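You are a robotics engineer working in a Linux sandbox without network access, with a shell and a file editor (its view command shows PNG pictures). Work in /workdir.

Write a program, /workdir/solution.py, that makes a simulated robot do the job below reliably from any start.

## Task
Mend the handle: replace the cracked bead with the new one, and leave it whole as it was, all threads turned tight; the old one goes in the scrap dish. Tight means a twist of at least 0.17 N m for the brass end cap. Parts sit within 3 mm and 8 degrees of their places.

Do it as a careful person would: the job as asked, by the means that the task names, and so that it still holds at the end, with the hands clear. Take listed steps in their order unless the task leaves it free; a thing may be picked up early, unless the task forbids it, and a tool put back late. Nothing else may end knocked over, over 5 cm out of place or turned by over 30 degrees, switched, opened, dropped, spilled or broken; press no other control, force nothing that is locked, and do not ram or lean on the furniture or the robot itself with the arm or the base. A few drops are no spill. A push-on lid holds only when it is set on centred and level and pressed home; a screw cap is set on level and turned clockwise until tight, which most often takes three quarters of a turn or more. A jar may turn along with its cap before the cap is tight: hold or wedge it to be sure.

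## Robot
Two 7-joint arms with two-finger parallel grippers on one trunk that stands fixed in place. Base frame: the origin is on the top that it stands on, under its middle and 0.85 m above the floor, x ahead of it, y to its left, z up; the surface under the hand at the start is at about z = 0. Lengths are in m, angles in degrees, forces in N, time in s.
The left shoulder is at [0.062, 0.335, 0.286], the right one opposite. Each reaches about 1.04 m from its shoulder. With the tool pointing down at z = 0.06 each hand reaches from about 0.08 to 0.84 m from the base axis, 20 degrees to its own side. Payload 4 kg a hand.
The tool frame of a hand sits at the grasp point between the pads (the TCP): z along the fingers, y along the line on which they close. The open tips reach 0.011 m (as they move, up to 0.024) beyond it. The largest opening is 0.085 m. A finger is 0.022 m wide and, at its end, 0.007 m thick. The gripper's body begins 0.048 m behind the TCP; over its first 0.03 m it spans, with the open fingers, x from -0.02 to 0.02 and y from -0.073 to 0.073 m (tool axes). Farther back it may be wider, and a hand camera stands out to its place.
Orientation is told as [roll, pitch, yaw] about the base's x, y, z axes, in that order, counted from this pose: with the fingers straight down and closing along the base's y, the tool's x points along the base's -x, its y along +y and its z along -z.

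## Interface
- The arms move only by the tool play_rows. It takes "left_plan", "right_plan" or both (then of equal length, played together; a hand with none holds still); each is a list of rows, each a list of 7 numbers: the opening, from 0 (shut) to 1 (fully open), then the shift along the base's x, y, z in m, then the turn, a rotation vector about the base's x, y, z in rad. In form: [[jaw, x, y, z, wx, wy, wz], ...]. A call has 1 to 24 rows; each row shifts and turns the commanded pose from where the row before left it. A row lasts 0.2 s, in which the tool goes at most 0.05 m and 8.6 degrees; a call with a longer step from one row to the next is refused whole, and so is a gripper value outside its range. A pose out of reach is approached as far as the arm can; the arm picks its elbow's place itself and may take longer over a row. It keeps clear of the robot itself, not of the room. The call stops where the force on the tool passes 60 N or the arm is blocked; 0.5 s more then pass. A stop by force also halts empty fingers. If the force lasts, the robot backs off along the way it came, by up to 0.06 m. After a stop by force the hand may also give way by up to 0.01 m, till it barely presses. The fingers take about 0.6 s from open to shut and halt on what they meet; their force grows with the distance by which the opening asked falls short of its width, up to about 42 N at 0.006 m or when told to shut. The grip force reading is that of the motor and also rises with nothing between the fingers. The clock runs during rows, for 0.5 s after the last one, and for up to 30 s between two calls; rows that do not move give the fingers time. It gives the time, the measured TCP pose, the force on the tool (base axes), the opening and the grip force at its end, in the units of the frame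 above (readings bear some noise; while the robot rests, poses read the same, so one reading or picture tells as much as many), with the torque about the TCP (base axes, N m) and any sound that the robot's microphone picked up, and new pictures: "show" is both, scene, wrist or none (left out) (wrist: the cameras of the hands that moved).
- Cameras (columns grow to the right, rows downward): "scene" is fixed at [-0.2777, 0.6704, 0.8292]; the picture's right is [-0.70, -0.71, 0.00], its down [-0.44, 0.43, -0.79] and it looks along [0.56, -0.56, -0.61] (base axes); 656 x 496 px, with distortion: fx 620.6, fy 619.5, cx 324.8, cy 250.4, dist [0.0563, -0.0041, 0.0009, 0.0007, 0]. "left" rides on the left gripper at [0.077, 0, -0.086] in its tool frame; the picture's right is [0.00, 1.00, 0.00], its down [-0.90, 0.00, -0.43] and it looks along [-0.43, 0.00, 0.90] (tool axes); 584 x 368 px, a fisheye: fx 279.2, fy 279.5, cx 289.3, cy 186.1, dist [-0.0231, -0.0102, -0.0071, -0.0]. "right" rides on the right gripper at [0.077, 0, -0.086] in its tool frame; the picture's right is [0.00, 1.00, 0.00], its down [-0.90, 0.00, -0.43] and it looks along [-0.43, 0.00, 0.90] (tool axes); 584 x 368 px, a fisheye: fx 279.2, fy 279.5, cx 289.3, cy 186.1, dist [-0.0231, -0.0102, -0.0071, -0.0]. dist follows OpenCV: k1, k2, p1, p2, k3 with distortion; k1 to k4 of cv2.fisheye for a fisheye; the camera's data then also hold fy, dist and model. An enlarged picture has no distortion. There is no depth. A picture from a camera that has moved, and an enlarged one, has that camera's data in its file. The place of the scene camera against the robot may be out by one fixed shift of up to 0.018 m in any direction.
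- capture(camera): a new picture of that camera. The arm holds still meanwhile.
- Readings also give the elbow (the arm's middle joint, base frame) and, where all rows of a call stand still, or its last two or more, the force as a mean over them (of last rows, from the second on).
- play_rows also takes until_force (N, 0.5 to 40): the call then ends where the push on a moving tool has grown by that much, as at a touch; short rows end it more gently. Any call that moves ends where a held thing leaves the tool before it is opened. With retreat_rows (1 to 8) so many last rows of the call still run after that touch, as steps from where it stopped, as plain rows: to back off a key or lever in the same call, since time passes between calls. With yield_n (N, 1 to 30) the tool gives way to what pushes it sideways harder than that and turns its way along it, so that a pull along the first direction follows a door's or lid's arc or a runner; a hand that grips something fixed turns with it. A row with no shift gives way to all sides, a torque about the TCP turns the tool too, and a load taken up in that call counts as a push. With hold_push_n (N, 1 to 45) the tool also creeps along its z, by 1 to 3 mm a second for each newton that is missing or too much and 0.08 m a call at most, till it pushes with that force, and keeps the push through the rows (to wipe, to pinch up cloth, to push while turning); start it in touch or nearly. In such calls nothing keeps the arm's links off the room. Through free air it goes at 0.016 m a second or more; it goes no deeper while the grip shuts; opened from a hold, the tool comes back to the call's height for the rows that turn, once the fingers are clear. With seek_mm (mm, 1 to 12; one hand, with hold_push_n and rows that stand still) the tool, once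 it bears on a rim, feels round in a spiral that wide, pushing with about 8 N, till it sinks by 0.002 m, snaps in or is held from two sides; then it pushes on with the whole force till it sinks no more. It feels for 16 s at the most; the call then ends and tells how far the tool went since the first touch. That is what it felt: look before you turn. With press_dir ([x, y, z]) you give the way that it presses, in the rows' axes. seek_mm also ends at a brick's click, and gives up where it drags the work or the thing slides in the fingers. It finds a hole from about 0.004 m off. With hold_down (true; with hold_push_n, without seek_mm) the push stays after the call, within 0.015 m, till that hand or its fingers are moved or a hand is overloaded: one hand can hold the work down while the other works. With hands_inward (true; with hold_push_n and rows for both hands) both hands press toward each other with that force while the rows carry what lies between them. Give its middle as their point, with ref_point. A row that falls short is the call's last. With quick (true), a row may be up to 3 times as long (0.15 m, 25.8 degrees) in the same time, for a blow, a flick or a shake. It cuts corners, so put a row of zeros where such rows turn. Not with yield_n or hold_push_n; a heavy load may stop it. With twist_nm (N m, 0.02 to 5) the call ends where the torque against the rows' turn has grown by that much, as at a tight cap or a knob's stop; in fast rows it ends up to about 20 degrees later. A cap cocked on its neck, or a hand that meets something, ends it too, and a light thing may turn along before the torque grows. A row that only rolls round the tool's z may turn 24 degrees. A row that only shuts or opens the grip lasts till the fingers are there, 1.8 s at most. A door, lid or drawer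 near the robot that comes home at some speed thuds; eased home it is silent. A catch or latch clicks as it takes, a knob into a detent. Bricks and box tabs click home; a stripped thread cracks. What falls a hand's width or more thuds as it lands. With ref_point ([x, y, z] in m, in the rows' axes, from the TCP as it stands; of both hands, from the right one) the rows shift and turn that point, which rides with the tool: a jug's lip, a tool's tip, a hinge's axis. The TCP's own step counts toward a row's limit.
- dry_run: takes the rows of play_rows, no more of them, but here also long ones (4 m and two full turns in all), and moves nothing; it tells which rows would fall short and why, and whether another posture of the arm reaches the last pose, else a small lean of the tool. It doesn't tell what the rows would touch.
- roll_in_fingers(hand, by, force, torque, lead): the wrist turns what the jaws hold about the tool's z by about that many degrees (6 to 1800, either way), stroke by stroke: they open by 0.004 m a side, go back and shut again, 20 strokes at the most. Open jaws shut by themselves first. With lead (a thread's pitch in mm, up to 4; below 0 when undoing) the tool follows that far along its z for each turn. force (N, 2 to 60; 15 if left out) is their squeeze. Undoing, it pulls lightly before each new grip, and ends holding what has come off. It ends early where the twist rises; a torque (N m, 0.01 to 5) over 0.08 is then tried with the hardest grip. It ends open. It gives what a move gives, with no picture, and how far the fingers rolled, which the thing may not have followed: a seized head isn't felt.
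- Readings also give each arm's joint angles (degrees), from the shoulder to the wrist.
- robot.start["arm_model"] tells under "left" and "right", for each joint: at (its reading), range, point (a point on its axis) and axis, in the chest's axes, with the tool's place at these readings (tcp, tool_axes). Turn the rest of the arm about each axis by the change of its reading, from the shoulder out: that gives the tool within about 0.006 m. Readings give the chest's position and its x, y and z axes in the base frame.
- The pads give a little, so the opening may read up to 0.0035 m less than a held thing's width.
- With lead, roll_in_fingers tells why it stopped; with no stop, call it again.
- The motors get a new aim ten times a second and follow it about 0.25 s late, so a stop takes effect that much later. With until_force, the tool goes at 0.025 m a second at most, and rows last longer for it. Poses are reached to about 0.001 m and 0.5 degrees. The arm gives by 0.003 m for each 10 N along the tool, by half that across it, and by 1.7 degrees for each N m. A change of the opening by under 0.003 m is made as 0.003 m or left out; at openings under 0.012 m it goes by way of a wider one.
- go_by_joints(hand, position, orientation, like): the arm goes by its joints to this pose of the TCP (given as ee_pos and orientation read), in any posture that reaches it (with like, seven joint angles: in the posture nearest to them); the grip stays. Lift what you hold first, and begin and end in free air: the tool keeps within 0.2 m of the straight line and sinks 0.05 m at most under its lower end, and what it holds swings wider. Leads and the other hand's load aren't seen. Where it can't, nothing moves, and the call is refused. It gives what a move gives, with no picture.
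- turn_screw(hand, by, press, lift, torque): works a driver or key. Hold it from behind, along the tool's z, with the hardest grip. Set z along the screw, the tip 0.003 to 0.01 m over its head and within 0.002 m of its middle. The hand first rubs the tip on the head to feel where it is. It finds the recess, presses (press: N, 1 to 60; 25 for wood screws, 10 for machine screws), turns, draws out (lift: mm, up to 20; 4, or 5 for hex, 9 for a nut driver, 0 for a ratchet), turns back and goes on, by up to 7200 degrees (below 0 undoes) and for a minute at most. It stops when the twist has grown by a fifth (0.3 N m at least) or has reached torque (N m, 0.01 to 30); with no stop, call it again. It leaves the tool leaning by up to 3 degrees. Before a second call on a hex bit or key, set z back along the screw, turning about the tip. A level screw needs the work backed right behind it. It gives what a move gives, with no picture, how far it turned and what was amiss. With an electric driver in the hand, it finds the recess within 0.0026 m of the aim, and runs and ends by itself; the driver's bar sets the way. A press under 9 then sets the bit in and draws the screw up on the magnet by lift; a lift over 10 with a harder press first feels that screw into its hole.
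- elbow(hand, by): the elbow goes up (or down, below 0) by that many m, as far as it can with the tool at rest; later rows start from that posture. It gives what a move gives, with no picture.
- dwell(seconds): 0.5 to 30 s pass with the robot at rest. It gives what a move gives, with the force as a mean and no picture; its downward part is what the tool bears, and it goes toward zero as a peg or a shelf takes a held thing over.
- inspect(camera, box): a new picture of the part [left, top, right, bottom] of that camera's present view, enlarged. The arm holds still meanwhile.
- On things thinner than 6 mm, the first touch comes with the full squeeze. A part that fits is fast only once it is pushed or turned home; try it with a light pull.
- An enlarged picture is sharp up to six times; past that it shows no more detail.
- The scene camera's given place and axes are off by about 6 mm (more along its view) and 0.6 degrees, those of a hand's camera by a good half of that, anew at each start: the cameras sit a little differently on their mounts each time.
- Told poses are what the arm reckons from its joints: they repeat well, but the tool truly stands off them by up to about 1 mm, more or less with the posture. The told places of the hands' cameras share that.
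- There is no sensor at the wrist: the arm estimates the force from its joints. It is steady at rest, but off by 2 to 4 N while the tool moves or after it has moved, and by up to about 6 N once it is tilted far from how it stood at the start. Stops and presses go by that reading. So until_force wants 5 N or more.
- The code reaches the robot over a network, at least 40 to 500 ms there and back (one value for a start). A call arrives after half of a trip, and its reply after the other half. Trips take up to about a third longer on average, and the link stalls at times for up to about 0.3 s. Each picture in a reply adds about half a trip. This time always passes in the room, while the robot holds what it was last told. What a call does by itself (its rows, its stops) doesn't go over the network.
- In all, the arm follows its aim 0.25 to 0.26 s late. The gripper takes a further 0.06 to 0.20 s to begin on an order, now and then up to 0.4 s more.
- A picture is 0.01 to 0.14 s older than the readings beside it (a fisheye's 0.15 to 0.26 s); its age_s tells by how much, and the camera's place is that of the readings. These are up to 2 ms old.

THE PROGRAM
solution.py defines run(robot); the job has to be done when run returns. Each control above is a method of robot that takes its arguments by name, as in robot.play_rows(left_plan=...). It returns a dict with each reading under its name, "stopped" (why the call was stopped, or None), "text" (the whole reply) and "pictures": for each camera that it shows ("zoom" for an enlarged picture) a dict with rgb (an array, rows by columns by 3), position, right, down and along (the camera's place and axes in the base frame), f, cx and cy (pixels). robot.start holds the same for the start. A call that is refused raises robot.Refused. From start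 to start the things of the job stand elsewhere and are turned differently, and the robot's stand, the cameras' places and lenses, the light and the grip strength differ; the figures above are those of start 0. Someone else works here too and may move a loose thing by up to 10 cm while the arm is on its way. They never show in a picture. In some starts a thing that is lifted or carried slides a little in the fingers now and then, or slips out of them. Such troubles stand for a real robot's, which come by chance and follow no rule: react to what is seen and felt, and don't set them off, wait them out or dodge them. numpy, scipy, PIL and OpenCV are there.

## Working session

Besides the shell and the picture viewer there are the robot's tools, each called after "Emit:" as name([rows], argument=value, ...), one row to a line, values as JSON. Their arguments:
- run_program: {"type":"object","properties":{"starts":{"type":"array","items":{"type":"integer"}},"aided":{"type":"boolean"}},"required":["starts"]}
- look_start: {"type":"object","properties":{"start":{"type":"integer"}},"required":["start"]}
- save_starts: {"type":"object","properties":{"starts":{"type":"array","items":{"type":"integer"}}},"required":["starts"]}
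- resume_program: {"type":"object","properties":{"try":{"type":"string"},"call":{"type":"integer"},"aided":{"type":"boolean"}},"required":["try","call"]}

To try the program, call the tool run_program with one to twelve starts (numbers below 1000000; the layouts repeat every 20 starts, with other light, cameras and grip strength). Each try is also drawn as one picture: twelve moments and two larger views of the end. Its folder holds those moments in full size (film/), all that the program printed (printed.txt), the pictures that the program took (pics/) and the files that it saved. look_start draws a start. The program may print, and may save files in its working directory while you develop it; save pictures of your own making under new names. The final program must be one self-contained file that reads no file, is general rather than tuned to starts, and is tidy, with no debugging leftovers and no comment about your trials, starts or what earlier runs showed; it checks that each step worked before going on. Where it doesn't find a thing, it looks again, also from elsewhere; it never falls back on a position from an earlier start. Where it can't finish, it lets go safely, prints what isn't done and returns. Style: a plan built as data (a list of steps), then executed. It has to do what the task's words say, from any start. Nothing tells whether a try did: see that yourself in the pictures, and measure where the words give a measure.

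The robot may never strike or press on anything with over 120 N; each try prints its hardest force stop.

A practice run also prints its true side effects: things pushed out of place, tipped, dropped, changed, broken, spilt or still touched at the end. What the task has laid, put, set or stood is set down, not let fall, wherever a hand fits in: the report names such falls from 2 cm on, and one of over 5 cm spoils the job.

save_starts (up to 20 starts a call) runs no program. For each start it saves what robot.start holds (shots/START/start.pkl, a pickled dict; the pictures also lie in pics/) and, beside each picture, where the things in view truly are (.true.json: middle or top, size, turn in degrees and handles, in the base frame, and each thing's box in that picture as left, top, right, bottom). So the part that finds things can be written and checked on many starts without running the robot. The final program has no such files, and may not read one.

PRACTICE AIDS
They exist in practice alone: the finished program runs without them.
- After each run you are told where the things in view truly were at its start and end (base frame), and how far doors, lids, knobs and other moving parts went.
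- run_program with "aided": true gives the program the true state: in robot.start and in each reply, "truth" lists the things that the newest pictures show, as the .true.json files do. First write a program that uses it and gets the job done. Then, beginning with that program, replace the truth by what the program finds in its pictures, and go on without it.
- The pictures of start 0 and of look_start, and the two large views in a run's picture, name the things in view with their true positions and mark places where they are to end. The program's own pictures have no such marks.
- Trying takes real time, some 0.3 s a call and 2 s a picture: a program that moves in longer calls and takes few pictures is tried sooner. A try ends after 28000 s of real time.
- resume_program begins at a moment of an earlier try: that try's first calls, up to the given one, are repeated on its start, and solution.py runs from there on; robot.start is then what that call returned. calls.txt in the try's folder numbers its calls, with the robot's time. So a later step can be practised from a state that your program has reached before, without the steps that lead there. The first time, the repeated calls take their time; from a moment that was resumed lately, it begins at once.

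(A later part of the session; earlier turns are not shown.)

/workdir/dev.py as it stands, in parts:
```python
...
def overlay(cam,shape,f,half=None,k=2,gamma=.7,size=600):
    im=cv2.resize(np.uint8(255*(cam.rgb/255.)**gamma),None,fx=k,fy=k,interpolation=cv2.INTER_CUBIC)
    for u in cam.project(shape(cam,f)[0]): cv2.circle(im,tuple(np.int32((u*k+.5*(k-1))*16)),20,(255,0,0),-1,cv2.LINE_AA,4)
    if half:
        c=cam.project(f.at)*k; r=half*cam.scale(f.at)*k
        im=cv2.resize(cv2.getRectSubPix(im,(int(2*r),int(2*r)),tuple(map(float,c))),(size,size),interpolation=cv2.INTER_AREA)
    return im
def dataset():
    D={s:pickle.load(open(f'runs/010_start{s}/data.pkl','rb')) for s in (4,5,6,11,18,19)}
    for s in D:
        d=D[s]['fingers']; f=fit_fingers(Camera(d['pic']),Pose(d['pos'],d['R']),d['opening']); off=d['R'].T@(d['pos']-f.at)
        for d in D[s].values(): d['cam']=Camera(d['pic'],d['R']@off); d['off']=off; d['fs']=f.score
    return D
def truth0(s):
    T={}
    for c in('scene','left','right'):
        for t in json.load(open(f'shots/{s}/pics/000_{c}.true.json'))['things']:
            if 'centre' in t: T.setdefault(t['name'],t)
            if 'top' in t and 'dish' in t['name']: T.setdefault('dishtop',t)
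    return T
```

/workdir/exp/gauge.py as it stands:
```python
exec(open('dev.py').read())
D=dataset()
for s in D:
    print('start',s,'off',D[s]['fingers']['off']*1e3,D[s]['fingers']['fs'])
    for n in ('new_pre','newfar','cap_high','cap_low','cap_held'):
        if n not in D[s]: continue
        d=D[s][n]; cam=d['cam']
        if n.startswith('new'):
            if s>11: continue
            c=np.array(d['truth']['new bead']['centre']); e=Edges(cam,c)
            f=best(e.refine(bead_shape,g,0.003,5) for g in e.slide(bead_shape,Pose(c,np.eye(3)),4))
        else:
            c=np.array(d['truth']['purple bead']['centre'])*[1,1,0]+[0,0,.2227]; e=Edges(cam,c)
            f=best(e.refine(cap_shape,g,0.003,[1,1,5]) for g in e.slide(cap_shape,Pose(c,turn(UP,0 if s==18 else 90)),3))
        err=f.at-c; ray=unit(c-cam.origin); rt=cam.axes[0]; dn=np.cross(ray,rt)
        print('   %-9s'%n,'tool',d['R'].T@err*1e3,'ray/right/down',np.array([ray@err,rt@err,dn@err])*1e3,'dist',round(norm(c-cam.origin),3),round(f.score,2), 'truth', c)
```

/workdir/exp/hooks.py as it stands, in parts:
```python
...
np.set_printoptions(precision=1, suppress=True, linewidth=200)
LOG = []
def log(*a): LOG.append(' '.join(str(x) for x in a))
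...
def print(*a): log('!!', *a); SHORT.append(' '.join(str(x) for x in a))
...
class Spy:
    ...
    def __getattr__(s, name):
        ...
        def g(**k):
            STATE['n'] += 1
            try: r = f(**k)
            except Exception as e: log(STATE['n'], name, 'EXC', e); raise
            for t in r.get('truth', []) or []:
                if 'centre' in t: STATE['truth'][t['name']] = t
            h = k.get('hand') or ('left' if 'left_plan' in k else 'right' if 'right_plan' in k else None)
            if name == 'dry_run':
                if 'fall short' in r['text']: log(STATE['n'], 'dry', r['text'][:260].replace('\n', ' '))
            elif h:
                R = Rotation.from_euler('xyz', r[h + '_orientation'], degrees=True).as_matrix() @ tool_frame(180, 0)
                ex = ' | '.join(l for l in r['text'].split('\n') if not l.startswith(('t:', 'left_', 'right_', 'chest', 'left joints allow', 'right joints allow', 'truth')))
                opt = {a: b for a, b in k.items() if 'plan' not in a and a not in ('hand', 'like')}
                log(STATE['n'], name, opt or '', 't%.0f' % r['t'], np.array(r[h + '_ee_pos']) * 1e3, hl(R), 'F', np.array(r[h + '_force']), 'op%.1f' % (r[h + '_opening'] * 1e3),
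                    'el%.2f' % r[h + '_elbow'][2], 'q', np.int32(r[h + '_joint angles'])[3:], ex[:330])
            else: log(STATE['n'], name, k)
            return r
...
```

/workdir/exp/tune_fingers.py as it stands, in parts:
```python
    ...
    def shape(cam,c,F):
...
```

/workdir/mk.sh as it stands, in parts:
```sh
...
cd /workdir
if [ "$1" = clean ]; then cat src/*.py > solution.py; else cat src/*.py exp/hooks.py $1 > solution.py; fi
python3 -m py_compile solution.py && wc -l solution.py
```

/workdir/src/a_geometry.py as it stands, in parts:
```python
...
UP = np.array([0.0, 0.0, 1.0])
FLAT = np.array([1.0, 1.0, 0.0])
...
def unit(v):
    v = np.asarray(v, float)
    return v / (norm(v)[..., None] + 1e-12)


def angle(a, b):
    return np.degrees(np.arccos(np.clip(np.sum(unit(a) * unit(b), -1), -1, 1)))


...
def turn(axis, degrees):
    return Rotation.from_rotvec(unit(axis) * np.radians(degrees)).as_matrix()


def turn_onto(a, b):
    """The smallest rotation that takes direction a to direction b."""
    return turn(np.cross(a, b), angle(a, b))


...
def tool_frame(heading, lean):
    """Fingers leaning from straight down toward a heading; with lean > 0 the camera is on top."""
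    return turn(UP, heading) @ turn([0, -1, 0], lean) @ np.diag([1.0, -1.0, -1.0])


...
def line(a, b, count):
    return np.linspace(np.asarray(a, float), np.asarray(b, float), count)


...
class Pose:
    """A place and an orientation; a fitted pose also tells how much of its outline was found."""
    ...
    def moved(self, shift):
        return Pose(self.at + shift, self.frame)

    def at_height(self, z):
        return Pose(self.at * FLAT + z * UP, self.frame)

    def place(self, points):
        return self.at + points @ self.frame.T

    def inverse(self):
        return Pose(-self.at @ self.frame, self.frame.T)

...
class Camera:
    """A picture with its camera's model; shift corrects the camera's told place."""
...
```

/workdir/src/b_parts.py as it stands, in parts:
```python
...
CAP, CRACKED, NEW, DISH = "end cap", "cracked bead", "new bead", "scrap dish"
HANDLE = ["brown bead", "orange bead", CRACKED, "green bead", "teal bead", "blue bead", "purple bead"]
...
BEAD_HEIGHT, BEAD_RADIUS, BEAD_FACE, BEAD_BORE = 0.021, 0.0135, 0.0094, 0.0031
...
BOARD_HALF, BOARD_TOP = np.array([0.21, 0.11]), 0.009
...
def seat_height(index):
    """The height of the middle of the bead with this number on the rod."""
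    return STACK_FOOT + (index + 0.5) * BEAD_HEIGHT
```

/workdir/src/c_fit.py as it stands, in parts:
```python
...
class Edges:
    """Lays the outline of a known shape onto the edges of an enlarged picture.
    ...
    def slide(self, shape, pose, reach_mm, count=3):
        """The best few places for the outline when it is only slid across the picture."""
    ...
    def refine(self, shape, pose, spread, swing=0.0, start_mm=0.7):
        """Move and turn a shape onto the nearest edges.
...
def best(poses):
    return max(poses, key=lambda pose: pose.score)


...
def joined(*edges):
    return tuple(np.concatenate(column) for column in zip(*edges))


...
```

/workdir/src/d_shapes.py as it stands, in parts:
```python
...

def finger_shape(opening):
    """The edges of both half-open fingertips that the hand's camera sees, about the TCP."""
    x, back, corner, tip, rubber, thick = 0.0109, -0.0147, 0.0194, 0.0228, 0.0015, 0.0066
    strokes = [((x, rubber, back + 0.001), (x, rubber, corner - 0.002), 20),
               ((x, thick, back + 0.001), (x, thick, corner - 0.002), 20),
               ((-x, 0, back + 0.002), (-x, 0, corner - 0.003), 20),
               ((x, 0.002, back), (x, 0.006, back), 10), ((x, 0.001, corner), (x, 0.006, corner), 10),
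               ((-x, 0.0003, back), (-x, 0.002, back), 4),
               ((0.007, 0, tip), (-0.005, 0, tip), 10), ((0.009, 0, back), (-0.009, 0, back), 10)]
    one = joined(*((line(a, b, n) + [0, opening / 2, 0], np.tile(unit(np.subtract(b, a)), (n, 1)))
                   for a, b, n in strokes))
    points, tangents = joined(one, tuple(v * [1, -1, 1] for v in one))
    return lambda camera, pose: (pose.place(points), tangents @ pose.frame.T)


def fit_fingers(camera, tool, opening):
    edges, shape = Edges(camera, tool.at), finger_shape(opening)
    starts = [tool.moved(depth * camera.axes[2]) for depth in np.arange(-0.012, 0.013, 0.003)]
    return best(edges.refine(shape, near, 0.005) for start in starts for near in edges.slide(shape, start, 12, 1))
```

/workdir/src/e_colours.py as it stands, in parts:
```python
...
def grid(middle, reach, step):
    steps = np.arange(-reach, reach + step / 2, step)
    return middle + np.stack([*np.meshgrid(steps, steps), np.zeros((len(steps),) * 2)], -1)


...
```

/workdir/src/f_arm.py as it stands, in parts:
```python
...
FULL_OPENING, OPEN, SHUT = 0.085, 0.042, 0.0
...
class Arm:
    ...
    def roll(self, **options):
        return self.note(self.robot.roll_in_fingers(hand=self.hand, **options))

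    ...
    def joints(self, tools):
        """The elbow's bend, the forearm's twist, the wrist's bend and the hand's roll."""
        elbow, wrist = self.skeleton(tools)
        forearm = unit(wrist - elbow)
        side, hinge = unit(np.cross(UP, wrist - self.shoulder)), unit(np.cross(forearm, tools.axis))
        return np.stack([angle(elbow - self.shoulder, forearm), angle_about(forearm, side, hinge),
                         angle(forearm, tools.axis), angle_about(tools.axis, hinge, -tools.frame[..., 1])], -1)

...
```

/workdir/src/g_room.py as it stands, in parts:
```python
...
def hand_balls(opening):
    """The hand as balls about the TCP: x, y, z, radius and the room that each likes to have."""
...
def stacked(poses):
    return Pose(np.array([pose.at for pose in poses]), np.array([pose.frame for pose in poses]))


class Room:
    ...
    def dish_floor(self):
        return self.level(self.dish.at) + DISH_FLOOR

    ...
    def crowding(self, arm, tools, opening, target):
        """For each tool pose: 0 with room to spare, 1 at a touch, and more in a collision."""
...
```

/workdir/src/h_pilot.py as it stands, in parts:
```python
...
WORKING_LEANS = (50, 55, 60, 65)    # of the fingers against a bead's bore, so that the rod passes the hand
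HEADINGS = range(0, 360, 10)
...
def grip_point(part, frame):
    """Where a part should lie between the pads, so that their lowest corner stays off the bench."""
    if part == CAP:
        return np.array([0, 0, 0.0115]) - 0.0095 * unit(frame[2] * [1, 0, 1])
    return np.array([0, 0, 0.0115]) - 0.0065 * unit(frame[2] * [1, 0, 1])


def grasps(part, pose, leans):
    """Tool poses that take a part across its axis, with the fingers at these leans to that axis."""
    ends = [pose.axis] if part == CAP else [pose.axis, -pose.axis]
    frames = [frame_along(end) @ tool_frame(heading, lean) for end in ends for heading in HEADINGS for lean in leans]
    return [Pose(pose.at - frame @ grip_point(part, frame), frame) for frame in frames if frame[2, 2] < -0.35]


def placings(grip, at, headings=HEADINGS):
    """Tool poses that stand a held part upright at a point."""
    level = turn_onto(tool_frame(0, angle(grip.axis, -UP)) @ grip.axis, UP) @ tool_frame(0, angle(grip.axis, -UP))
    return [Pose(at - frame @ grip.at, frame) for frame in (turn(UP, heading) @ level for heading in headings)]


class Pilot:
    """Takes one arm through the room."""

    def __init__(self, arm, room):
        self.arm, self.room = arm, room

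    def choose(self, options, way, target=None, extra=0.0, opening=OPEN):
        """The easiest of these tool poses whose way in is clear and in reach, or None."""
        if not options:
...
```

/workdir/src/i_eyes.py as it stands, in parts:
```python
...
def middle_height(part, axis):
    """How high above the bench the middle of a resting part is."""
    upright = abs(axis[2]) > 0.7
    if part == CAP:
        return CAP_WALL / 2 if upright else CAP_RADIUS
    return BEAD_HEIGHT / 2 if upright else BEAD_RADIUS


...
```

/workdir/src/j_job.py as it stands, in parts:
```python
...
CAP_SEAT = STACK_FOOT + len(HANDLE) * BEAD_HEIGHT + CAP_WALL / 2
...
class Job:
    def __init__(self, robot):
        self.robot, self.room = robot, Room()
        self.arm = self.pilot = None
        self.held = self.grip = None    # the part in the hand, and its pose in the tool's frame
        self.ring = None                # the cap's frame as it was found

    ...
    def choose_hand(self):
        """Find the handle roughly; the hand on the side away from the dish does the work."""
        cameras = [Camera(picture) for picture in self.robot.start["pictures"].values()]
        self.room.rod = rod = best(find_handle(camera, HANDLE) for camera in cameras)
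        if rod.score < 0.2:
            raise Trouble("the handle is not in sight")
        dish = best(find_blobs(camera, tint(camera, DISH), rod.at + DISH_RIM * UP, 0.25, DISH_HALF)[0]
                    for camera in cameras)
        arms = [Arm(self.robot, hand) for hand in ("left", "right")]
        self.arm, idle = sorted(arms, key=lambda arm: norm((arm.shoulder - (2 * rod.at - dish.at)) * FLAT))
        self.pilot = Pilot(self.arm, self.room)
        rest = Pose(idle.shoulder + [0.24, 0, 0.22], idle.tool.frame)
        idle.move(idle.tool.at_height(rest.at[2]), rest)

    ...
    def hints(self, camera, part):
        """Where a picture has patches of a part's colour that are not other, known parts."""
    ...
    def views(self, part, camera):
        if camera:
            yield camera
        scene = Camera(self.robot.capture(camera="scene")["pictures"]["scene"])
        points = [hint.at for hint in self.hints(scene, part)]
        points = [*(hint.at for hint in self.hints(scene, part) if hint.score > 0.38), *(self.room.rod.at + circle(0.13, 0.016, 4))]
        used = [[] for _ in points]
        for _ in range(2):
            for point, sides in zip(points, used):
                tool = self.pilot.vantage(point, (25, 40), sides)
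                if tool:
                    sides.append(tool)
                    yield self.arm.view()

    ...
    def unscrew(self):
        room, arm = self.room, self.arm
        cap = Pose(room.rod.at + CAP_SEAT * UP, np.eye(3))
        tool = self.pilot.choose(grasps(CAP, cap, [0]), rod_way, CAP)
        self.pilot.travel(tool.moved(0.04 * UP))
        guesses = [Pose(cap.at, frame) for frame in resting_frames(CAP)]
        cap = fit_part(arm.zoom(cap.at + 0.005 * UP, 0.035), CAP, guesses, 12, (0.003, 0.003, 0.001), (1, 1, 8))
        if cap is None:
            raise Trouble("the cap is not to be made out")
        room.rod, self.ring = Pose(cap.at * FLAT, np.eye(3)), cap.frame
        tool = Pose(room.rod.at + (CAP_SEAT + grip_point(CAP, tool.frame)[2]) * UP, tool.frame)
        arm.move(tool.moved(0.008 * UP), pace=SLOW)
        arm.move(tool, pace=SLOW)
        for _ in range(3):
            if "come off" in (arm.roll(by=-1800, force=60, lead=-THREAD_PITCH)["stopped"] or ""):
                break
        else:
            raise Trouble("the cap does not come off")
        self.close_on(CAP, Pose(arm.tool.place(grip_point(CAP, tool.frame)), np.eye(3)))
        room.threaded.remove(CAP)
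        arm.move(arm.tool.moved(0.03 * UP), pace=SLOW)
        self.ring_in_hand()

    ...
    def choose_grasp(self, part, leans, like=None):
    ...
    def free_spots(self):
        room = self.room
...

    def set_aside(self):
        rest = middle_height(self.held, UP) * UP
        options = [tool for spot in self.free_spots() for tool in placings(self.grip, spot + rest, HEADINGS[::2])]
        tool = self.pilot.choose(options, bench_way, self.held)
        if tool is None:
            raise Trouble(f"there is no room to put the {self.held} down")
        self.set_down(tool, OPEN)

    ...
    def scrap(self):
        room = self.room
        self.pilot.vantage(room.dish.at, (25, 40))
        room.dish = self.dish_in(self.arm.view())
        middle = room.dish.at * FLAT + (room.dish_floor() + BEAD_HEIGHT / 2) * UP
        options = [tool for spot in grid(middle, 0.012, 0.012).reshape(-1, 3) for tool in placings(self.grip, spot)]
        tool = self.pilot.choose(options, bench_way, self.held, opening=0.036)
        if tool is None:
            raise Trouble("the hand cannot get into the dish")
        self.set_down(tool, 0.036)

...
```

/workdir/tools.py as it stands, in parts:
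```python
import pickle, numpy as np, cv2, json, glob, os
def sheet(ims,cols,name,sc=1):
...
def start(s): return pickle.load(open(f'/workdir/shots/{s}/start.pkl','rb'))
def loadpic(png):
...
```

```bash
cd /workdir && cut -c1-420 runs/011_start2/log.txt
```

```text
     find_handle [215.  18.   0.] ax[0. 0.] s0.44
     find_handle [ 488. -342.    0.] ax[0. 0.] s0.11
     find_handle [203.   3.   0.] ax[0. 0.] s0.37
     find_blobs [ 257.5 -130.7] 0.60
     find_blobs [ 268.8 -142. ] 0.19
     find_blobs [ 223.8 -142. ] 0.63
1 play_rows  t5 [ 300.9 -335.5  505.4] (h180 l0) F [-0.8  0.5  0.3] op85.1 el0.70 q [ 77   3 110 175] 
2 play_rows  t7 [343.4 154.2 395.2] (h180 l0) F [ 0.1 -0.1 -0.2] op42.3 el0.71 q [ 87   1  89 147] 
3 play_rows  t8 [343.4 154.2 395.2] (h180 l0) F [ 0.2  0.  -0.2] op42.3 el0.71 q [ 87   1  89 147] 
4 inspect {'camera': 'left', 'box': [185, 164, 389, 367]}
     fit_fingers off [-4.7 -1.7  2.7] s0.90
== survey
7 play_rows  t14 [235.  127.7 319.9] (h-100 l45) F [-0.9 -1.4  0. ] op42.3 el0.70 q [129 -45  77 122] 
8 capture {'camera': 'left'}
     find_handle [212.   0.   0.] ax[0. 0.] s0.37
     find_rectangle [216.   0.   9.] ax[0. 0.] s0.09 yaw88
     find_blobs [ 238.3 -142.5] 0.58
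     find_rectangle [ 238.3 -138.5   21. ] ax[0. 0.] s0.39 yaw90
== search new bead
     find_blobs [639.5 150.8] 0.25; [156.9 204.8] 0.12; [-22.   9.] 0.10
9 capture {'camera': 'scene'}
     find_blobs [150.1 221.6] 0.46; [653.  184.5] 0.14; [329.  147.4] 0.07
     find_blobs [150.1 221.6] 0.46; [653.  184.5] 0.14; [329.  147.4] 0.07
12 play_rows  t20 [147.  251.2 320.3] (h-80 l25) F [ 0.6  0.2 -3.5] op42.3 el0.64 q [130 -20  90 105] 
13 capture {'camera': 'left'}
     find_blobs [143.4 201.4] 0.46; [642.9 144. ] 0.23; [-224.5 -281.2] 0.16
14 inspect {'camera': 'left', 'box': [271, 145, 322, 197]}
     find_blobs [141.6 203. ] 0.48
     fit_part new bead [142.1 203.7  16.3] ax[ 0.5 -1.6] s0.87  true [143. 201.  20.] tilt 0 yaw -39.0
== move end cap aside
== unscrew
17 play_rows  t24 [211.2   0.  283.1] (h-70 l0) F [ 0.8 -1.2 -2.4] op42.3 el0.60 q [ 99 -39  89  53] 
18 inspect {'camera': 'left', 'box': [227, 133, 352, 258]}
     fit_part end cap [208.2   2.  222.6] ax[ 0.5 -0.4] s0.89 yaw90 true [208.   0. 235.] tilt 0 yaw -90.0
19 play_rows  t28 [208.6   2.8 251.7] (h-70 l0) F [-0.9 -1.2 -2.5] op42.3 el0.59 q [103 -41  84  55] 
20 play_rows  t29 [208.4   1.5 243.4] (h-70 l0) F [-0.9 -0.3 -2.8] op42.3 el0.59 q [105 -42  83  55] 
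21 roll_in_fingers {'by': -1800, 'force': 60, 'lead': -0.8} t97 [208.1  -0.1 244.5] (h-90 l0) F [ 1.  -0.6 -1.2] op37.5 el0.64 q [104 -32  74  63] fingers rolled: -340.0 | strokes: 6
22 roll_in_fingers {'by': -1800, 'force': 60, 'lead': -0.8} t170 [207.9   0.5 245.6] (h-59 l1) F [ 0.3  1.1 -3.5] op37.5 el0.61 q [105 -38  79  40] fingers rolled: -510.0 | strokes: 6
23 roll_in_fingers {'by': -1800, 'force': 60, 'lead': -0.8} t243 [207.1   1.2 246.1] (h-58 l1) F [-0.2 -0.6 -1.6] op37.5 el0.61 q [105 -38  79  39] fingers rolled: -480.0 | strokes: 6
!! move end cap aside : the cap does not come off
== move end cap aside
== unscrew
25 play_rows  t245 [208.2   2.  283.3] (h-70 l0) F [ 0.4  0.5 -3.4] op41.6 el0.63 q [ 99 -33  83  45] 
26 inspect {'camera': 'left', 'box': [228, 133, 353, 258]}
     fit_part end cap [208.    2.6 224.6] ax[ 0.2 -0. ] s0.85 yaw160 true [208.   0. 238.] tilt 0 yaw 160.0
27 play_rows  t248 [207.8   2.9 251.2] (h-70 l0) F [ 0.2 -0.9 -1.8] op41.6 el0.63 q [104 -35  78  47] 
28 play_rows  t250 [208.8   2.1 243.9] (h-70 l0) F [ 0.6 -1.2 -1.1] op41.6 el0.63 q [105 -36  77  48] 
29 roll_in_fingers {'by': -1800, 'force': 60, 'lead': -0.8} t267 [208.1  -0.3 249.1] (h-60 l0) F [-1.2 -0.3 -3.6] op24.4 el0.61 q [104 -39  81  41] fingers rolled: -130.0 | strokes: 2 | stopped: it has come off its thread and is still held
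30 play_rows  t268 [208.1  -0.2 248.9] (h-60 l0) F [-1.1 -0.5 -3.6] op24.4 el0.61 q [104 -39  81  41] 
31 play_rows  t270 [208.1  -0.1 278.9] (h-60 l0) F [ 0.9  0.7 -2.9] op24.4 el0.62 q [100 -36  85  39] 
32 inspect {'camera': 'left', 'box': [223, 169, 359, 306]}
     fit_part end cap [207.3   2.7 260.2] ax[ 0.6 -0.4] s0.83 yaw111 true [207.   0. 273.] tilt 0 yaw -70.0
== set_aside
!! move end cap aside : there is no room to put the end cap down
== move end cap aside
== set_aside
!! move end cap aside : there is no room to put the end cap down
== move end cap aside
== set_aside
!! move end cap aside : there is no room to put the end cap down
!! not done: move end cap aside
```

```bash
cd /workdir && ls -l --time-style=full-iso runs/011_start2/pics/*.png | awk '{print $7,$9}'; ls -ld --time-style=full-iso runs/010*/printed.txt runs/010*/pics/000_scene.png | awk '{print $7,$9}'; python3 - <<'EOF'
exec(open('dev.py').read())
P=sorted(glob.glob('runs/011_start2/pics/*zoom*.png')); print(P)
cam=Camera(loadpic(P[0])); tool=Pose(np.array([343.4,154.2,395.2])*1e-3,tool_frame(180,0))
f=fit_fingers(cam,tool,.0423); print((tool.at-f.at)@tool.frame*1e3,f.score)
ims=[overlay(cam,finger_shape(.0423),f,k=1.5)]
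for d in pickle.load(open('runs/011_start2/fits.pkl','rb'))[1:4:2]:
    c=Camera.__new__(Camera); c.__dict__=d['cam']; c.rgb=cv2.imdecode(c.rgb,1)
    ims.append(overlay(c,cap_shape,Pose(**d['fit']),k=1.5))
sheet(ims,3,'view/a.png',.75)
EOF
```

```text
00:00:00.000000000 runs/011_start2/pics/000_left.png
00:00:00.000000000 runs/011_start2/pics/000_right.png
00:00:00.000000000 runs/011_start2/pics/000_scene.png
00:00:00.000000000 runs/011_start2/pics/005_zoom.png
00:00:00.000000000 runs/011_start2/pics/010_left.png
00:00:00.000000000 runs/011_start2/pics/011_scene.png
00:00:00.000000000 runs/011_start2/pics/015_left.png
00:00:00.000000000 runs/011_start2/pics/016_zoom.png
00:00:00.000000000 runs/011_start2/pics/021_zoom.png
00:00:00.000000000 runs/011_start2/pics/033_zoom.png
00:00:00.000000000 runs/011_start2/pics/040_zoom.png
00:00:00.000000000 runs/010_start11/pics/000_scene.png
23:04:51.716711254 runs/010_start11/printed.txt
00:00:00.000000000 runs/010_start18/pics/000_scene.png
23:04:31.103657611 runs/010_start18/printed.txt
00:00:00.000000000 runs/010_start19/pics/000_scene.png
23:04:54.117237051 runs/010_start19/printed.txt
00:00:00.000000000 runs/010_start4/pics/000_scene.png
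23:04:32.800295134 runs/010_start4/printed.txt
00:00:00.000000000 runs/010_start5/pics/000_scene.png
23:04:32.720921528 runs/010_start5/printed.txt
00:00:00.000000000 runs/010_start6/pics/000_scene.png
23:04:32.741422132 runs/010_start6/printed.txt
['runs/011_start2/pics/005_zoom.png', 'runs/011_start2/pics/016_zoom.png', 'runs/011_start2/pics/021_zoom.png', 'runs/011_start2/pics/033_zoom.png', 'runs/011_start2/pics/040_zoom.png']
[-4.72 -1.75  2.72] 0.8990594735419404
```

View /workdir/view/a.png

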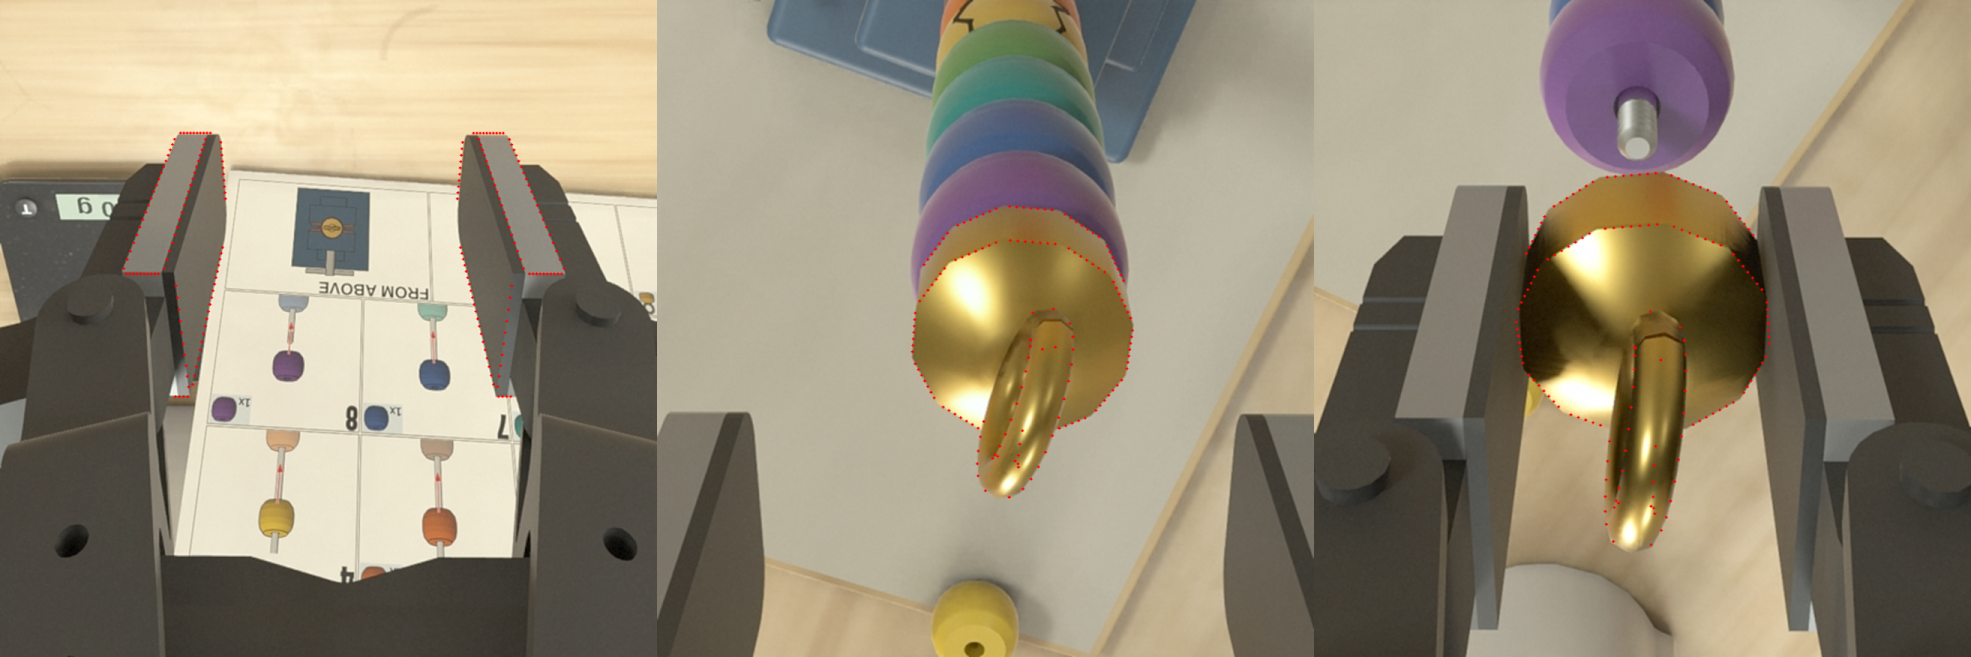

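```bash
cd /workdir && cat >> dev.py <<'EOF'
def fits(run):
    out=pickle.load(open(f'runs/{run}/fits.pkl','rb'))
    for d in out:
        c=Camera.__new__(Camera); c.__dict__=d['cam']; c.rgb=cv2.imdecode(c.rgb,1); c.size=np.array(c.rgb.shape[1::-1]); d['cam']=c
        for k in('fit','guess'): d[k]=d[k] and Pose(**d[k])
    return out
EOF
python3 - <<'EOF'
exec(open('dev.py').read())
F=fits('011_start2'); d=F[3]; cam=d['cam']
tool=Pose(np.array([208.1,-0.1,278.9])*1e-3,tool_frame(-60,0))
raw=loadpic('runs/011_start2/pics/040_zoom.png'); print({k:v for k,v in raw.items() if k!='rgb'})
print('cam in tool',tool.inverse().place(raw['position'])*1e3,tool.inverse().place(cam.origin)*1e3, cam.axes@tool.frame)
f=fit_fingers(cam,tool,.0244); print((tool.inverse()@f).at*1e3,f.score, (tool.inverse()@d['fit']).at*1e3)
raw0=loadpic('runs/011_start2/pics/005_zoom.png'); print({k:v for k,v in raw0.items() if k!='rgb'})
cam0=Camera(raw0); tool0=Pose(np.array([343.4,154.2,395.2])*1e-3,tool_frame(180,0))
print('cam in tool',tool0.inverse().place(raw0['position'])*1e3, cam0.axes@tool0.frame)
f0=fit_fingers(cam0,tool0,.0423)
a=overlay(cam0,finger_shape(.0423),f0,k=3)[300:1150,280:700]; b=overlay(cam,finger_shape(.0244),f,k=2)[300:1150,130:550]
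sheet([a,b],2,'view/a.png',1.2)
EOF
```

```text
{'position': array([ 0.25, -0.07,  0.36]), 'right': array([-0.87, -0.5 ,  0.  ]), 'down': array([-0.45,  0.78,  0.43]), 'along': array([-0.22,  0.37, -0.9 ]), 'f': 1091.3, 'cx': 284.3, 'cy': 68.5, 'age_s': 0.219}
cam in tool [ 75.79  -0.47 -85.9 ] [ 71.07  -2.19 -83.17] [[ 0.    1.   -0.  ]
 [-0.9  -0.   -0.43]
 [-0.43  0.    0.9 ]]
[-2.86 -0.86  4.03] 0.7317838117273421 [-2.78 -0.73 18.7 ]
{'position': array([0.27, 0.15, 0.48]), 'right': array([-0.,  1.,  0.]), 'down': array([0.9 , 0.  , 0.43]), 'along': array([ 0.43,  0.  , -0.9 ]), 'f': 629.2, 'cx': 299.4, 'cy': 58.6, 'age_s': 0.232}
cam in tool [ 77.    0.7 -86. ] [[ 0.    1.   -0.  ]
 [-0.9   0.   -0.43]
 [-0.43  0.    0.9 ]]
```

View /workdir/view/a.png

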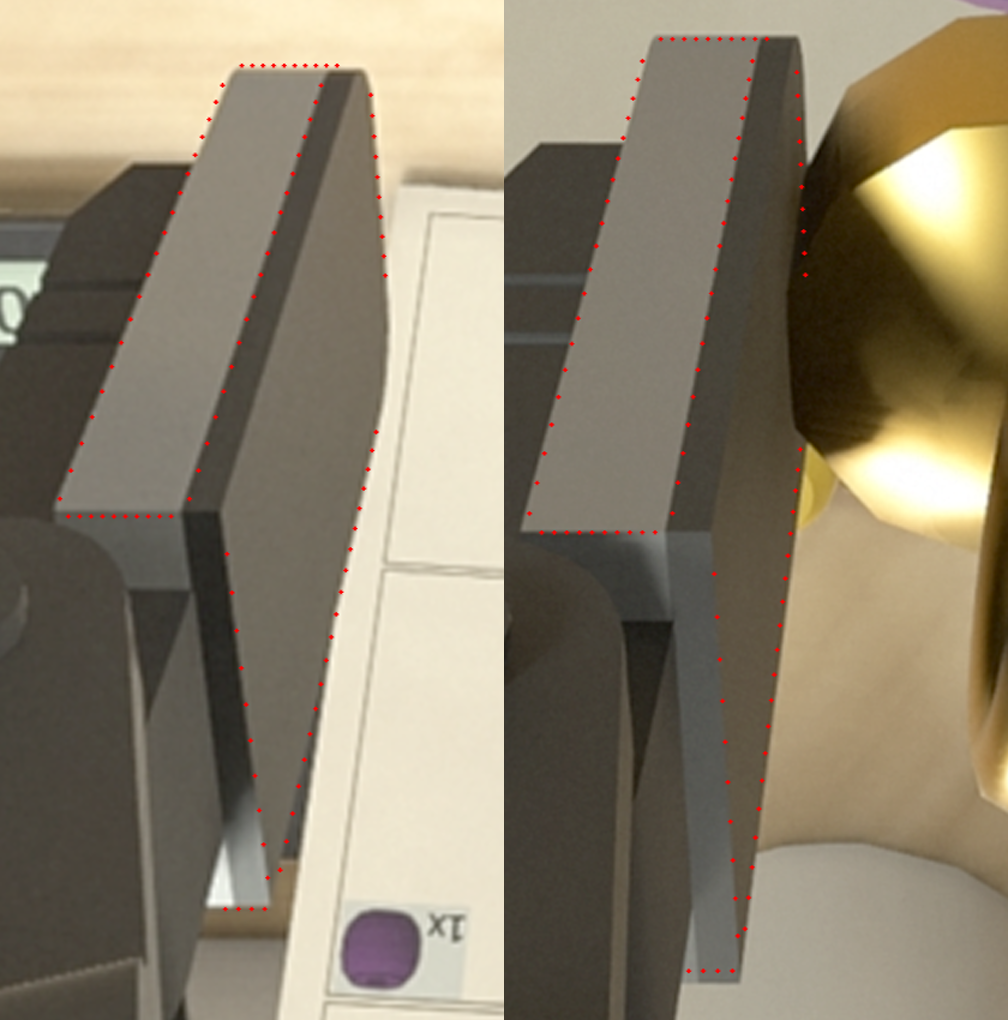

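```bash
cd /workdir && python3 - <<'EOF'
a=open('src/d_shapes.py').read()
i=a.index('def finger_shape')
a=a[:i]+'''def finger_shape(opening, sides):
    """The edges of the half-open fingertips that the hand's camera sees, about the TCP."""
    x, back, corner, tip, rubber, thick = 0.0109, -0.0147, 0.0194, 0.0228, 0.0015, 0.0066
    strokes = [((x, rubber, back + 0.001), (x, rubber, corner - 0.002), 20),
               ((x, thick, back + 0.001), (x, thick, corner - 0.002), 20),
               ((-x, 0, back + 0.002), (-x, 0, corner - 0.003), 20),
               ((x, 0.002, back), (x, 0.006, back), 10), ((x, 0.001, corner), (x, 0.006, corner), 10),
               ((-x, 0.0003, back), (-x, 0.002, back), 4),
               ((0.007, 0, tip), (-0.005, 0, tip), 10), ((0.009, 0, back), (-0.009, 0, back), 10)]
    one = joined(*((line(a, b, n) + [0, opening / 2, 0], np.tile(unit(np.subtract(b, a)), (n, 1)))
                   for a, b, n in strokes))
    points, tangents = joined(*(tuple(v * [1, side, 1] for v in one) for side in sides))
    return lambda camera, pose: (pose.place(points), tangents @ pose.frame.T)


def fit_fingers(camera, tool, opening):
    """Where the tool seems to be in a picture: both fingers are found together, then fitted singly."""
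    edges, both = Edges(camera, tool.at), finger_shape(opening, (1, -1))
    starts = [tool.moved(depth * camera.axes[2]) for depth in np.arange(-0.012, 0.013, 0.003)]
    rough = best(edges.refine(both, near, 0.005) for start in starts for near in edges.slide(both, start, 12, 1))
    left, right = (edges.refine(finger_shape(opening, [side]), rough, 0.005, start_mm=0.4) for side in (1, -1))
    return Pose((left.at + right.at) / 2, tool.frame, min(left.score, right.score))


'''
open('src/d_shapes.py','w').write(a)
EOF
python3 - < exp/gauge.py | grep -v "newfar\|cap_high\|cap_held" | cut -c1-100; python3 - <<'EOF'
exec(open('dev.py').read())
D=dataset()
print([D[s]['fingers']['opening'] for s in D])
cam0=Camera(loadpic('runs/011_start2/pics/005_zoom.png')); tool0=Pose(np.array([343.4,154.2,395.2])*1e-3,tool_frame(180,0))
f0=fit_fingers(cam0,tool0,.0423); print((tool0.at-f0.at)@tool0.frame*1e3,f0.score)
EOF
```

```text
start 4 off [ 0.48 -0.65  0.21] 0.9440403586979461
   new_pre   tool [ 0.42 -0.3  -1.01] ray/right/down [-1.02 -0.3   0.4 ] dist 0.166 0.91 truth [0.05
   cap_low   tool [-0.25 -0.1  -0.1 ] ray/right/down [ 0.06 -0.1   0.26] dist 0.131 0.92 truth [0.21
start 5 off [-4.24  4.13 -2.02] 0.9230365129086041
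   new_pre   tool [ 0.23  0.51 -0.21] ray/right/down [-0.32  0.51 -0.03] dist 0.165 0.9 truth [0.15 
   cap_low   tool [-0.2   0.34 -0.18] ray/right/down [-0.05  0.34  0.26] dist 0.13 0.9 truth [0.21 0
start 6 off [-3.41 -2.23  2.11] 0.9303549116832157
   new_pre   tool [ 0.46  0.15 -0.71] ray/right/down [-0.83  0.15  0.16] dist 0.162 0.91 truth [0.06
   cap_low   tool [-0.01 -0.05  0.17] ray/right/down [ 0.14 -0.05 -0.09] dist 0.128 0.91 truth [0.21
start 11 off [-2.1  -1.79  0.48] 0.9362463481497153
   new_pre   tool [-0.08  0.38 -1.01] ray/right/down [-0.67  0.38  0.76] dist 0.164 0.93 truth [0.14
   cap_low   tool [-0.3   0.52 -0.03] ray/right/down [0.16 0.52 0.26] dist 0.13 0.92 truth [0.21 0. 
start 18 off [0.9  0.98 1.75] 0.9168608281537728
   cap_low   tool [ 0.16 -0.29 -0.2 ] ray/right/down [-0.25 -0.29 -0.01] dist 0.13 0.89 truth [0.65 
start 19 off [-1.15  2.33  1.63] 0.8395159214568371
   cap_low   tool [ 0.12 -0.15 -0.22] ray/right/down [-0.25 -0.15  0.03] dist 0.129 0.93 truth [0.21
[0.0423, 0.0428, 0.0428, 0.0429, 0.0425, 0.0427]
[-4.16 -1.81  2.09] 0.911742057344939
```

```bash
cd /workdir && python3 - <<'EOF'
a=open('src/j_job.py').read()
a=a.replace('''        self.arm = self.pilot = None
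''','''        self.arms = [Arm(robot, hand) for hand in ("left", "right")]
        self.arm = self.pilot = None
''')
a=a.replace('''        arms = [Arm(self.robot, hand) for hand in ("left", "right")]
        self.arm, idle = sorted(arms,''','''        self.arm, idle = sorted(self.arms,''')
a=a.replace('''        rest = Pose(idle.shoulder + [0.24, 0, 0.22], idle.tool.frame)
''','''        swing = turn_onto((idle.tool.at - idle.shoulder) * FLAT, [1, 0, 0])
        rest = Pose(idle.shoulder + [0.26, 0, 0.22], swing @ idle.tool.frame)
''')
a=a.replace("(0.003, 0.003, 0.001), (1, 1, 8))","0.003, (1, 1, 8))")
a=a.replace("tool = Pose(room.rod.at + (CAP_SEAT + grip_point(CAP, tool.frame)[2]) * UP, tool.frame)","tool = Pose(cap.at + grip_point(CAP, tool.frame)[2] * UP, tool.frame)")
a=a.replace("        for _ in range(3):\n            if \"come off\"","        for _ in range(6):\n            if \"come off\"")
a=a.replace('''        rest = middle_height(self.held, UP) * UP
        options = [tool for spot in self.free_spots() for tool in placings(self.grip, spot + rest, HEADINGS[::2])]
''','''        options = [tool for spot in self.free_spots() for tool in standings(self.held, self.grip, spot, HEADINGS[::2])]
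''')
a=a.replace('''        middle = room.dish.at * FLAT + (room.dish_floor() + BEAD_HEIGHT / 2) * UP
        options = [tool for spot in grid(middle, 0.012, 0.012).reshape(-1, 3) for tool in placings(self.grip, spot)]
''','''        spots = grid(room.dish.at_height(room.dish_floor()).at, 0.012, 0.012).reshape(-1, 3)
        options = [tool for spot in spots for tool in standings(self.held, self.grip, spot)]
''')
a=a.replace("        for _ in range(2):\n            if arm.roll(by=1800","        for _ in range(6):\n            if arm.roll(by=1800")
a=a.replace('''        points = [hint.at for hint in self.hints(scene, part)]
''','')
open('src/j_job.py','w').write(a)
a=open('src/h_pilot.py').read()
a=a.replace('''class Pilot:''','''def standings(part, grip, spot, headings=HEADINGS):
    """Tool poses that stand a held part on a spot, or as near above it as the fingertips allow."""
    tools = placings(grip, spot + middle_height(part, UP) * UP, headings)
    balls = hand_balls(OPEN)
    lowest = np.min(tools[0].place(balls[:, :3])[:, 2] - balls[:, 3])
    return [tool.moved(max(spot[2] + 0.0015 - lowest, 0) * UP) for tool in tools]


class Pilot:''')
open('src/h_pilot.py','w').write(a)
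a=open('exp/hooks.py').read()
a=a.replace("'t%.0f' % r['t']","'t%.0f/%.0f' % (r['t'], time.time() - T0)").replace("LOG = []","LOG = []; T0 = time.time()")
open('exp/hooks.py','w').write(a)
EOF
cat > exp/fake.py <<'EOF'
exec(open('dev.py').read())
import time
def hl(R):
    z = R[:, 2]; x = R[:, 0]; h = z * FLAT + x * FLAT
    return '(h%.0f l%.0f cam%s)' % (np.degrees(np.arctan2(h[1], h[0])), angle(z, -UP), '+' if x[2]>-1e-3 else '-')
def mkjob(s,hand='left'):
    class R: start=start(s)
    job=Job(R); T=truth0(s); job.arm=job.arms[hand=='right']; job.pilot=Pilot(job.arm,job.room); room=job.room
    job.arm.verdict=lambda poses:'ok'
    rod=np.array(T['green bead']['centre'])*FLAT; room.rod=Pose(rod,np.eye(3)); room.board=Pose(rod+BOARD_TOP*UP,turn(UP,0 if s==18 else 90))
    room.dish=Pose(np.array(T['dishtop']['top'])+.008*UP,np.eye(3))
    n=T['new bead']; room.loose[NEW]=Pose(np.array(n['centre'])-.0005*UP,np.eye(3) if n['tilt']!=90 else turn([0,1,0],90))
    return job
def show(tag,job,tool,target=None,op=OPEN):
    if tool is None: print(tag,None); return
    T=stacked([tool]); print('  ',tag,tool.at*1e3,hl(tool.frame),'q',job.arm.joints(tool).round(),'tight,risk',np.ravel(job.room.crowding(job.arm,T,op,target)))
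EOF
cat > exp/t3.py <<'EOF'
exec(open('exp/fake.py').read())
for s in (2,4,7,11,18,12):
    job=mkjob(s); room=job.room; print('start',s, room.loose[NEW].at*1e3); t0=time.time()
    def sd(tool,opening): show('put '+job.held,job,tool,job.held,opening); room.loose[job.held]=tool@job.grip
    job.set_down=sd
    cap=Pose(room.rod.at+CAP_SEAT*UP,np.eye(3)); tool=job.pilot.choose(grasps(CAP,cap,[0]),rod_way,CAP); show('cap',job,tool,CAP)
    job.held,job.grip=CAP,tool.inverse()@cap; room.threaded.remove(CAP); job.set_aside()
    for part in HANDLE[:1:-1]:
        bead=Pose(room.rod.at+seat_height(room.threaded.index(part))*UP,np.eye(3))
        tool=job.pilot.choose(grasps(part,bead,[60]),job.whole_rod_way,HANDLE[2])
        if part==CRACKED: show('rod',job,tool,part)
        job.held,job.grip=part,tool.inverse()@bead; room.threaded.remove(part)
        if part!=CRACKED: job.set_aside()
        else:
            job.pilot.vantage=lambda *a:0; job.dish_in=lambda c:room.dish; job.arm.view=lambda:0; job.scrap()
    try: show('new',job,job.choose_grasp(NEW,WORKING_LEANS),NEW)
    except Trouble as e: print(e)
    print('  time',round(time.time()-t0,1))
EOF
python3 - < exp/t3.py
```

```text
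start 2 [143.  201.   19.5]
   cap [208.     0.   243.55] (h-70 l0 cam+) q [105.  -0.  63.   4.] tight,risk [0. 0.]
   put end cap [ 148.   -180.     34.85] (h-80 l0 cam+) q [90. -0. 43. -0.] tight,risk [0.48 0.  ]
   put purple bead [288.04 150.    31.75] (h0 l60 cam+) q [150. 103.  60. 132.] tight,risk [0.13 0.  ]
   put blue bead [ 157.96 -120.     31.75] (h180 l60 cam+) q [ 74. -43.  86. 152.] tight,risk [1.08 0.  ]
   put teal bead [228.04 150.    31.75] (h0 l60 cam+) q [147.  86.  50. 139.] tight,risk [0.13 0.  ]
   put green bead [198.64  93.41  31.75] (h-20 l60 cam+) q [151. 100.  57. 131.] tight,risk [0.76 0.  ]
   rod [200.37  -6.4  135.45] (h40 l60 cam+) q [  92.   36.   88. -156.] tight,risk [0. 0.]
   put cracked bead [ 234.62 -147.02   35.75] (h-150 l60 cam+) q [ 86. -59.  73. 151.] tight,risk [0.63 0.  ]
   new [141.27 191.19  31.75] (h80 l60 cam+) q [ 112.   14.   68. -178.] tight,risk [0.72 0.  ]
  time 1.2
start 4 [51.  83.  10.5]
   cap [208.     0.   243.55] (h-70 l0 cam+) q [105.   0.  63.   4.] tight,risk [0. 0.]
   put end cap [ 148.   -180.     34.85] (h-80 l0 cam+) q [90. -0. 43. -0.] tight,risk [0.48 0.  ]
   put purple bead [288.04 150.    31.75] (h0 l60 cam+) q [151. 104.  61. 131.] tight,risk [0.13 0.  ]
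   put blue bead [ 157.96 -120.     31.75] (h180 l60 cam+) q [ 73. -42.  86. 152.] tight,risk [1.08 0.  ]
   put teal bead [157.36 146.59  31.75] (h160 l60 cam+) q [104. -17.  74. 175.] tight,risk [0.13 0.  ]
   put green bead [217.36 146.59  31.75] (h160 l60 cam+) q [ 94. -12.  82. 174.] tight,risk [0.59 0.  ]
   rod [200.37  -6.4  135.45] (h40 l60 cam+) q [  92.   36.   88. -156.] tight,risk [0. 0.]
   put cracked bead [ 234.62 -147.02   35.75] (h-150 l60 cam+) q [ 85. -58.  73. 151.] tight,risk [0.63 0.  ]
   new [60.81 84.73 22.75] (h-170 l60 cam+) q [ 125.  -50.   56. -175.] tight,risk [1.07 0.  ]
  time 1.5
start 7 [ 99.  172.   19.5]
   cap [208.    50.   243.55] (h-60 l0 cam+) q [113.  -0.  61.  -3.] tight,risk [0. 0.]
   put end cap [ 148.   -130.     34.85] (h-80 l0 cam+) q [101.   0.  37.   0.] tight,risk [0.48 0.  ]
   put purple bead [258.04 200.    31.75] (h0 l60 cam+) q [157. 104.  51. 111.] tight,risk [0.13 0.  ]
   put blue bead [127.36 -43.41  31.75] (h160 l60 cam+) q [ 78. -31.  89. 161.] tight,risk [0.83 0.  ]
   put teal bead [217.36 226.59  31.75] (h160 l60 cam+) q [104.  -5.  75. 178.] tight,risk [0.25 0.  ]
   put green bead [217.96 170.    31.75] (h180 l60 cam+) q [103. -19.  75. 174.] tight,risk [0.71 0.  ]
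   rod [217.81  51.73 135.45] (h-170 l60 cam+) q [100. -33.  85. 161.] tight,risk [0. 0.]
   put cracked bead [234.62 -97.02  35.75] (h-150 l60 cam+) q [ 93. -57.  71. 157.] tight,risk [0.63 0.  ]
   new [107.28 175.01  33.39] (h-160 l50 cam+) q [ 138.  -43.   42. -171.] tight,risk [0.39 0.  ]
  time 1.1
start 11 [139.  256.   10.5]
   cap [208.     0.   243.55] (h-70 l0 cam+) q [106.   0.  63.   3.] tight,risk [0. 0.]
   put end cap [ 148.   -180.     34.85] (h-80 l0 cam+) q [90. -0. 43. -1.] tight,risk [0.48 0.  ]
   put purple bead [288.04 150.    31.75] (h0 l60 cam+) q [150. 102.  60. 132.] tight,risk [0.13 0.  ]
   put blue bead [ 157.96 -120.     31.75] (h180 l60 cam+) q [ 74. -43.  86. 152.] tight,risk [1.08 0.  ]
   put teal bead [157.36 146.59  31.75] (h160 l60 cam+) q [105. -17.  74. 175.] tight,risk [0.13 0.  ]
   put green bead [217.36 146.59  31.75] (h160 l60 cam+) q [ 95. -13.  82. 174.] tight,risk [0.59 0.  ]
   rod [200.37  -6.4  135.45] (h40 l60 cam+) q [  92.   36.   88. -156.] tight,risk [0. 0.]
   put cracked bead [ 234.62 -147.02   35.75] (h-150 l60 cam+) q [ 86. -59.  73. 151.] tight,risk [0.63 0.  ]
   new [131.37 249.6   22.75] (h40 l60 cam+) q [133.  27.  46. 172.] tight,risk [0.35 0.  ]
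  time 1.5
start 18 [690.  427.   10.5]
   cap [650.   242.   243.55] (h-10 l0 cam+) q [55. -0. 82.  1.] tight,risk [0. 0.]
   put end cap [560.   302.    34.85] (h20 l0 cam+) q [ 95.  -0.  40. -24.] tight,risk [0.48 0.  ]
   put purple bead [825.02 293.38  31.75] (h60 l60 cam+) q [  38.   66.   70. -114.] tight,risk [0.13 0.  ]
   put blue bead [798.27 161.81  31.75] (h-80 l60 cam+) q [ 33. -64.  75. 113.] tight,risk [0.13 0.  ]
   put teal bead [825.02 220.62  31.75] (h-60 l60 cam+) q [ 56. -77.  57. 122.] tight,risk [0.17 0.  ]
   put green bead [732.37 145.6   31.75] (h40 l60 cam+) q [  72.   79.   60. -135.] tight,risk [0.12 0.  ]
   rod [651.73 251.81 135.45] (h-100 l60 cam+) q [ 52. -52.  95. 128.] tight,risk [0. 0.]
   put cracked bead [499.73 221.81  35.75] (h-100 l60 cam+) q [ 92. -54.  73. 157.] tight,risk [0.53 0.  ]
   new [684.34 420.25  24.39] (h50 l50 cam+) q [  99.   96.   43. -148.] tight,risk [0.19 0.  ]
  time 1.5
start 12 [80.  44.  13.5]
   cap [208.     0.   243.55] (h-70 l0 cam+) q [105.  -0.  63.   4.] tight,risk [0. 0.]
   put end cap [ 148.   -180.     34.85] (h-80 l0 cam+) q [90. -0. 43. -0.] tight,risk [0.48 0.  ]
   put purple bead [288.04 150.    31.75] (h0 l60 cam+) q [150. 103.  60. 132.] tight,risk [0.13 0.  ]
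   put blue bead [ 157.96 -120.     31.75] (h180 l60 cam+) q [ 74. -43.  86. 152.] tight,risk [1.08 0.  ]
   put teal bead [157.36 146.59  31.75] (h160 l60 cam+) q [105. -17.  74. 175.] tight,risk [0.13 0.  ]
   put green bead [217.36 146.59  31.75] (h160 l60 cam+) q [ 95. -13.  82. 174.] tight,risk [0.59 0.  ]
   rod [200.37  -6.4  135.45] (h40 l60 cam+) q [  92.   36.   88. -156.] tight,risk [0. 0.]
   put cracked bead [ 234.62 -147.02   35.75] (h-150 l60 cam+) q [ 86. -59.  73. 151.] tight,risk [0.63 0.  ]
the hand cannot get at the new bead
  time 1.3
```

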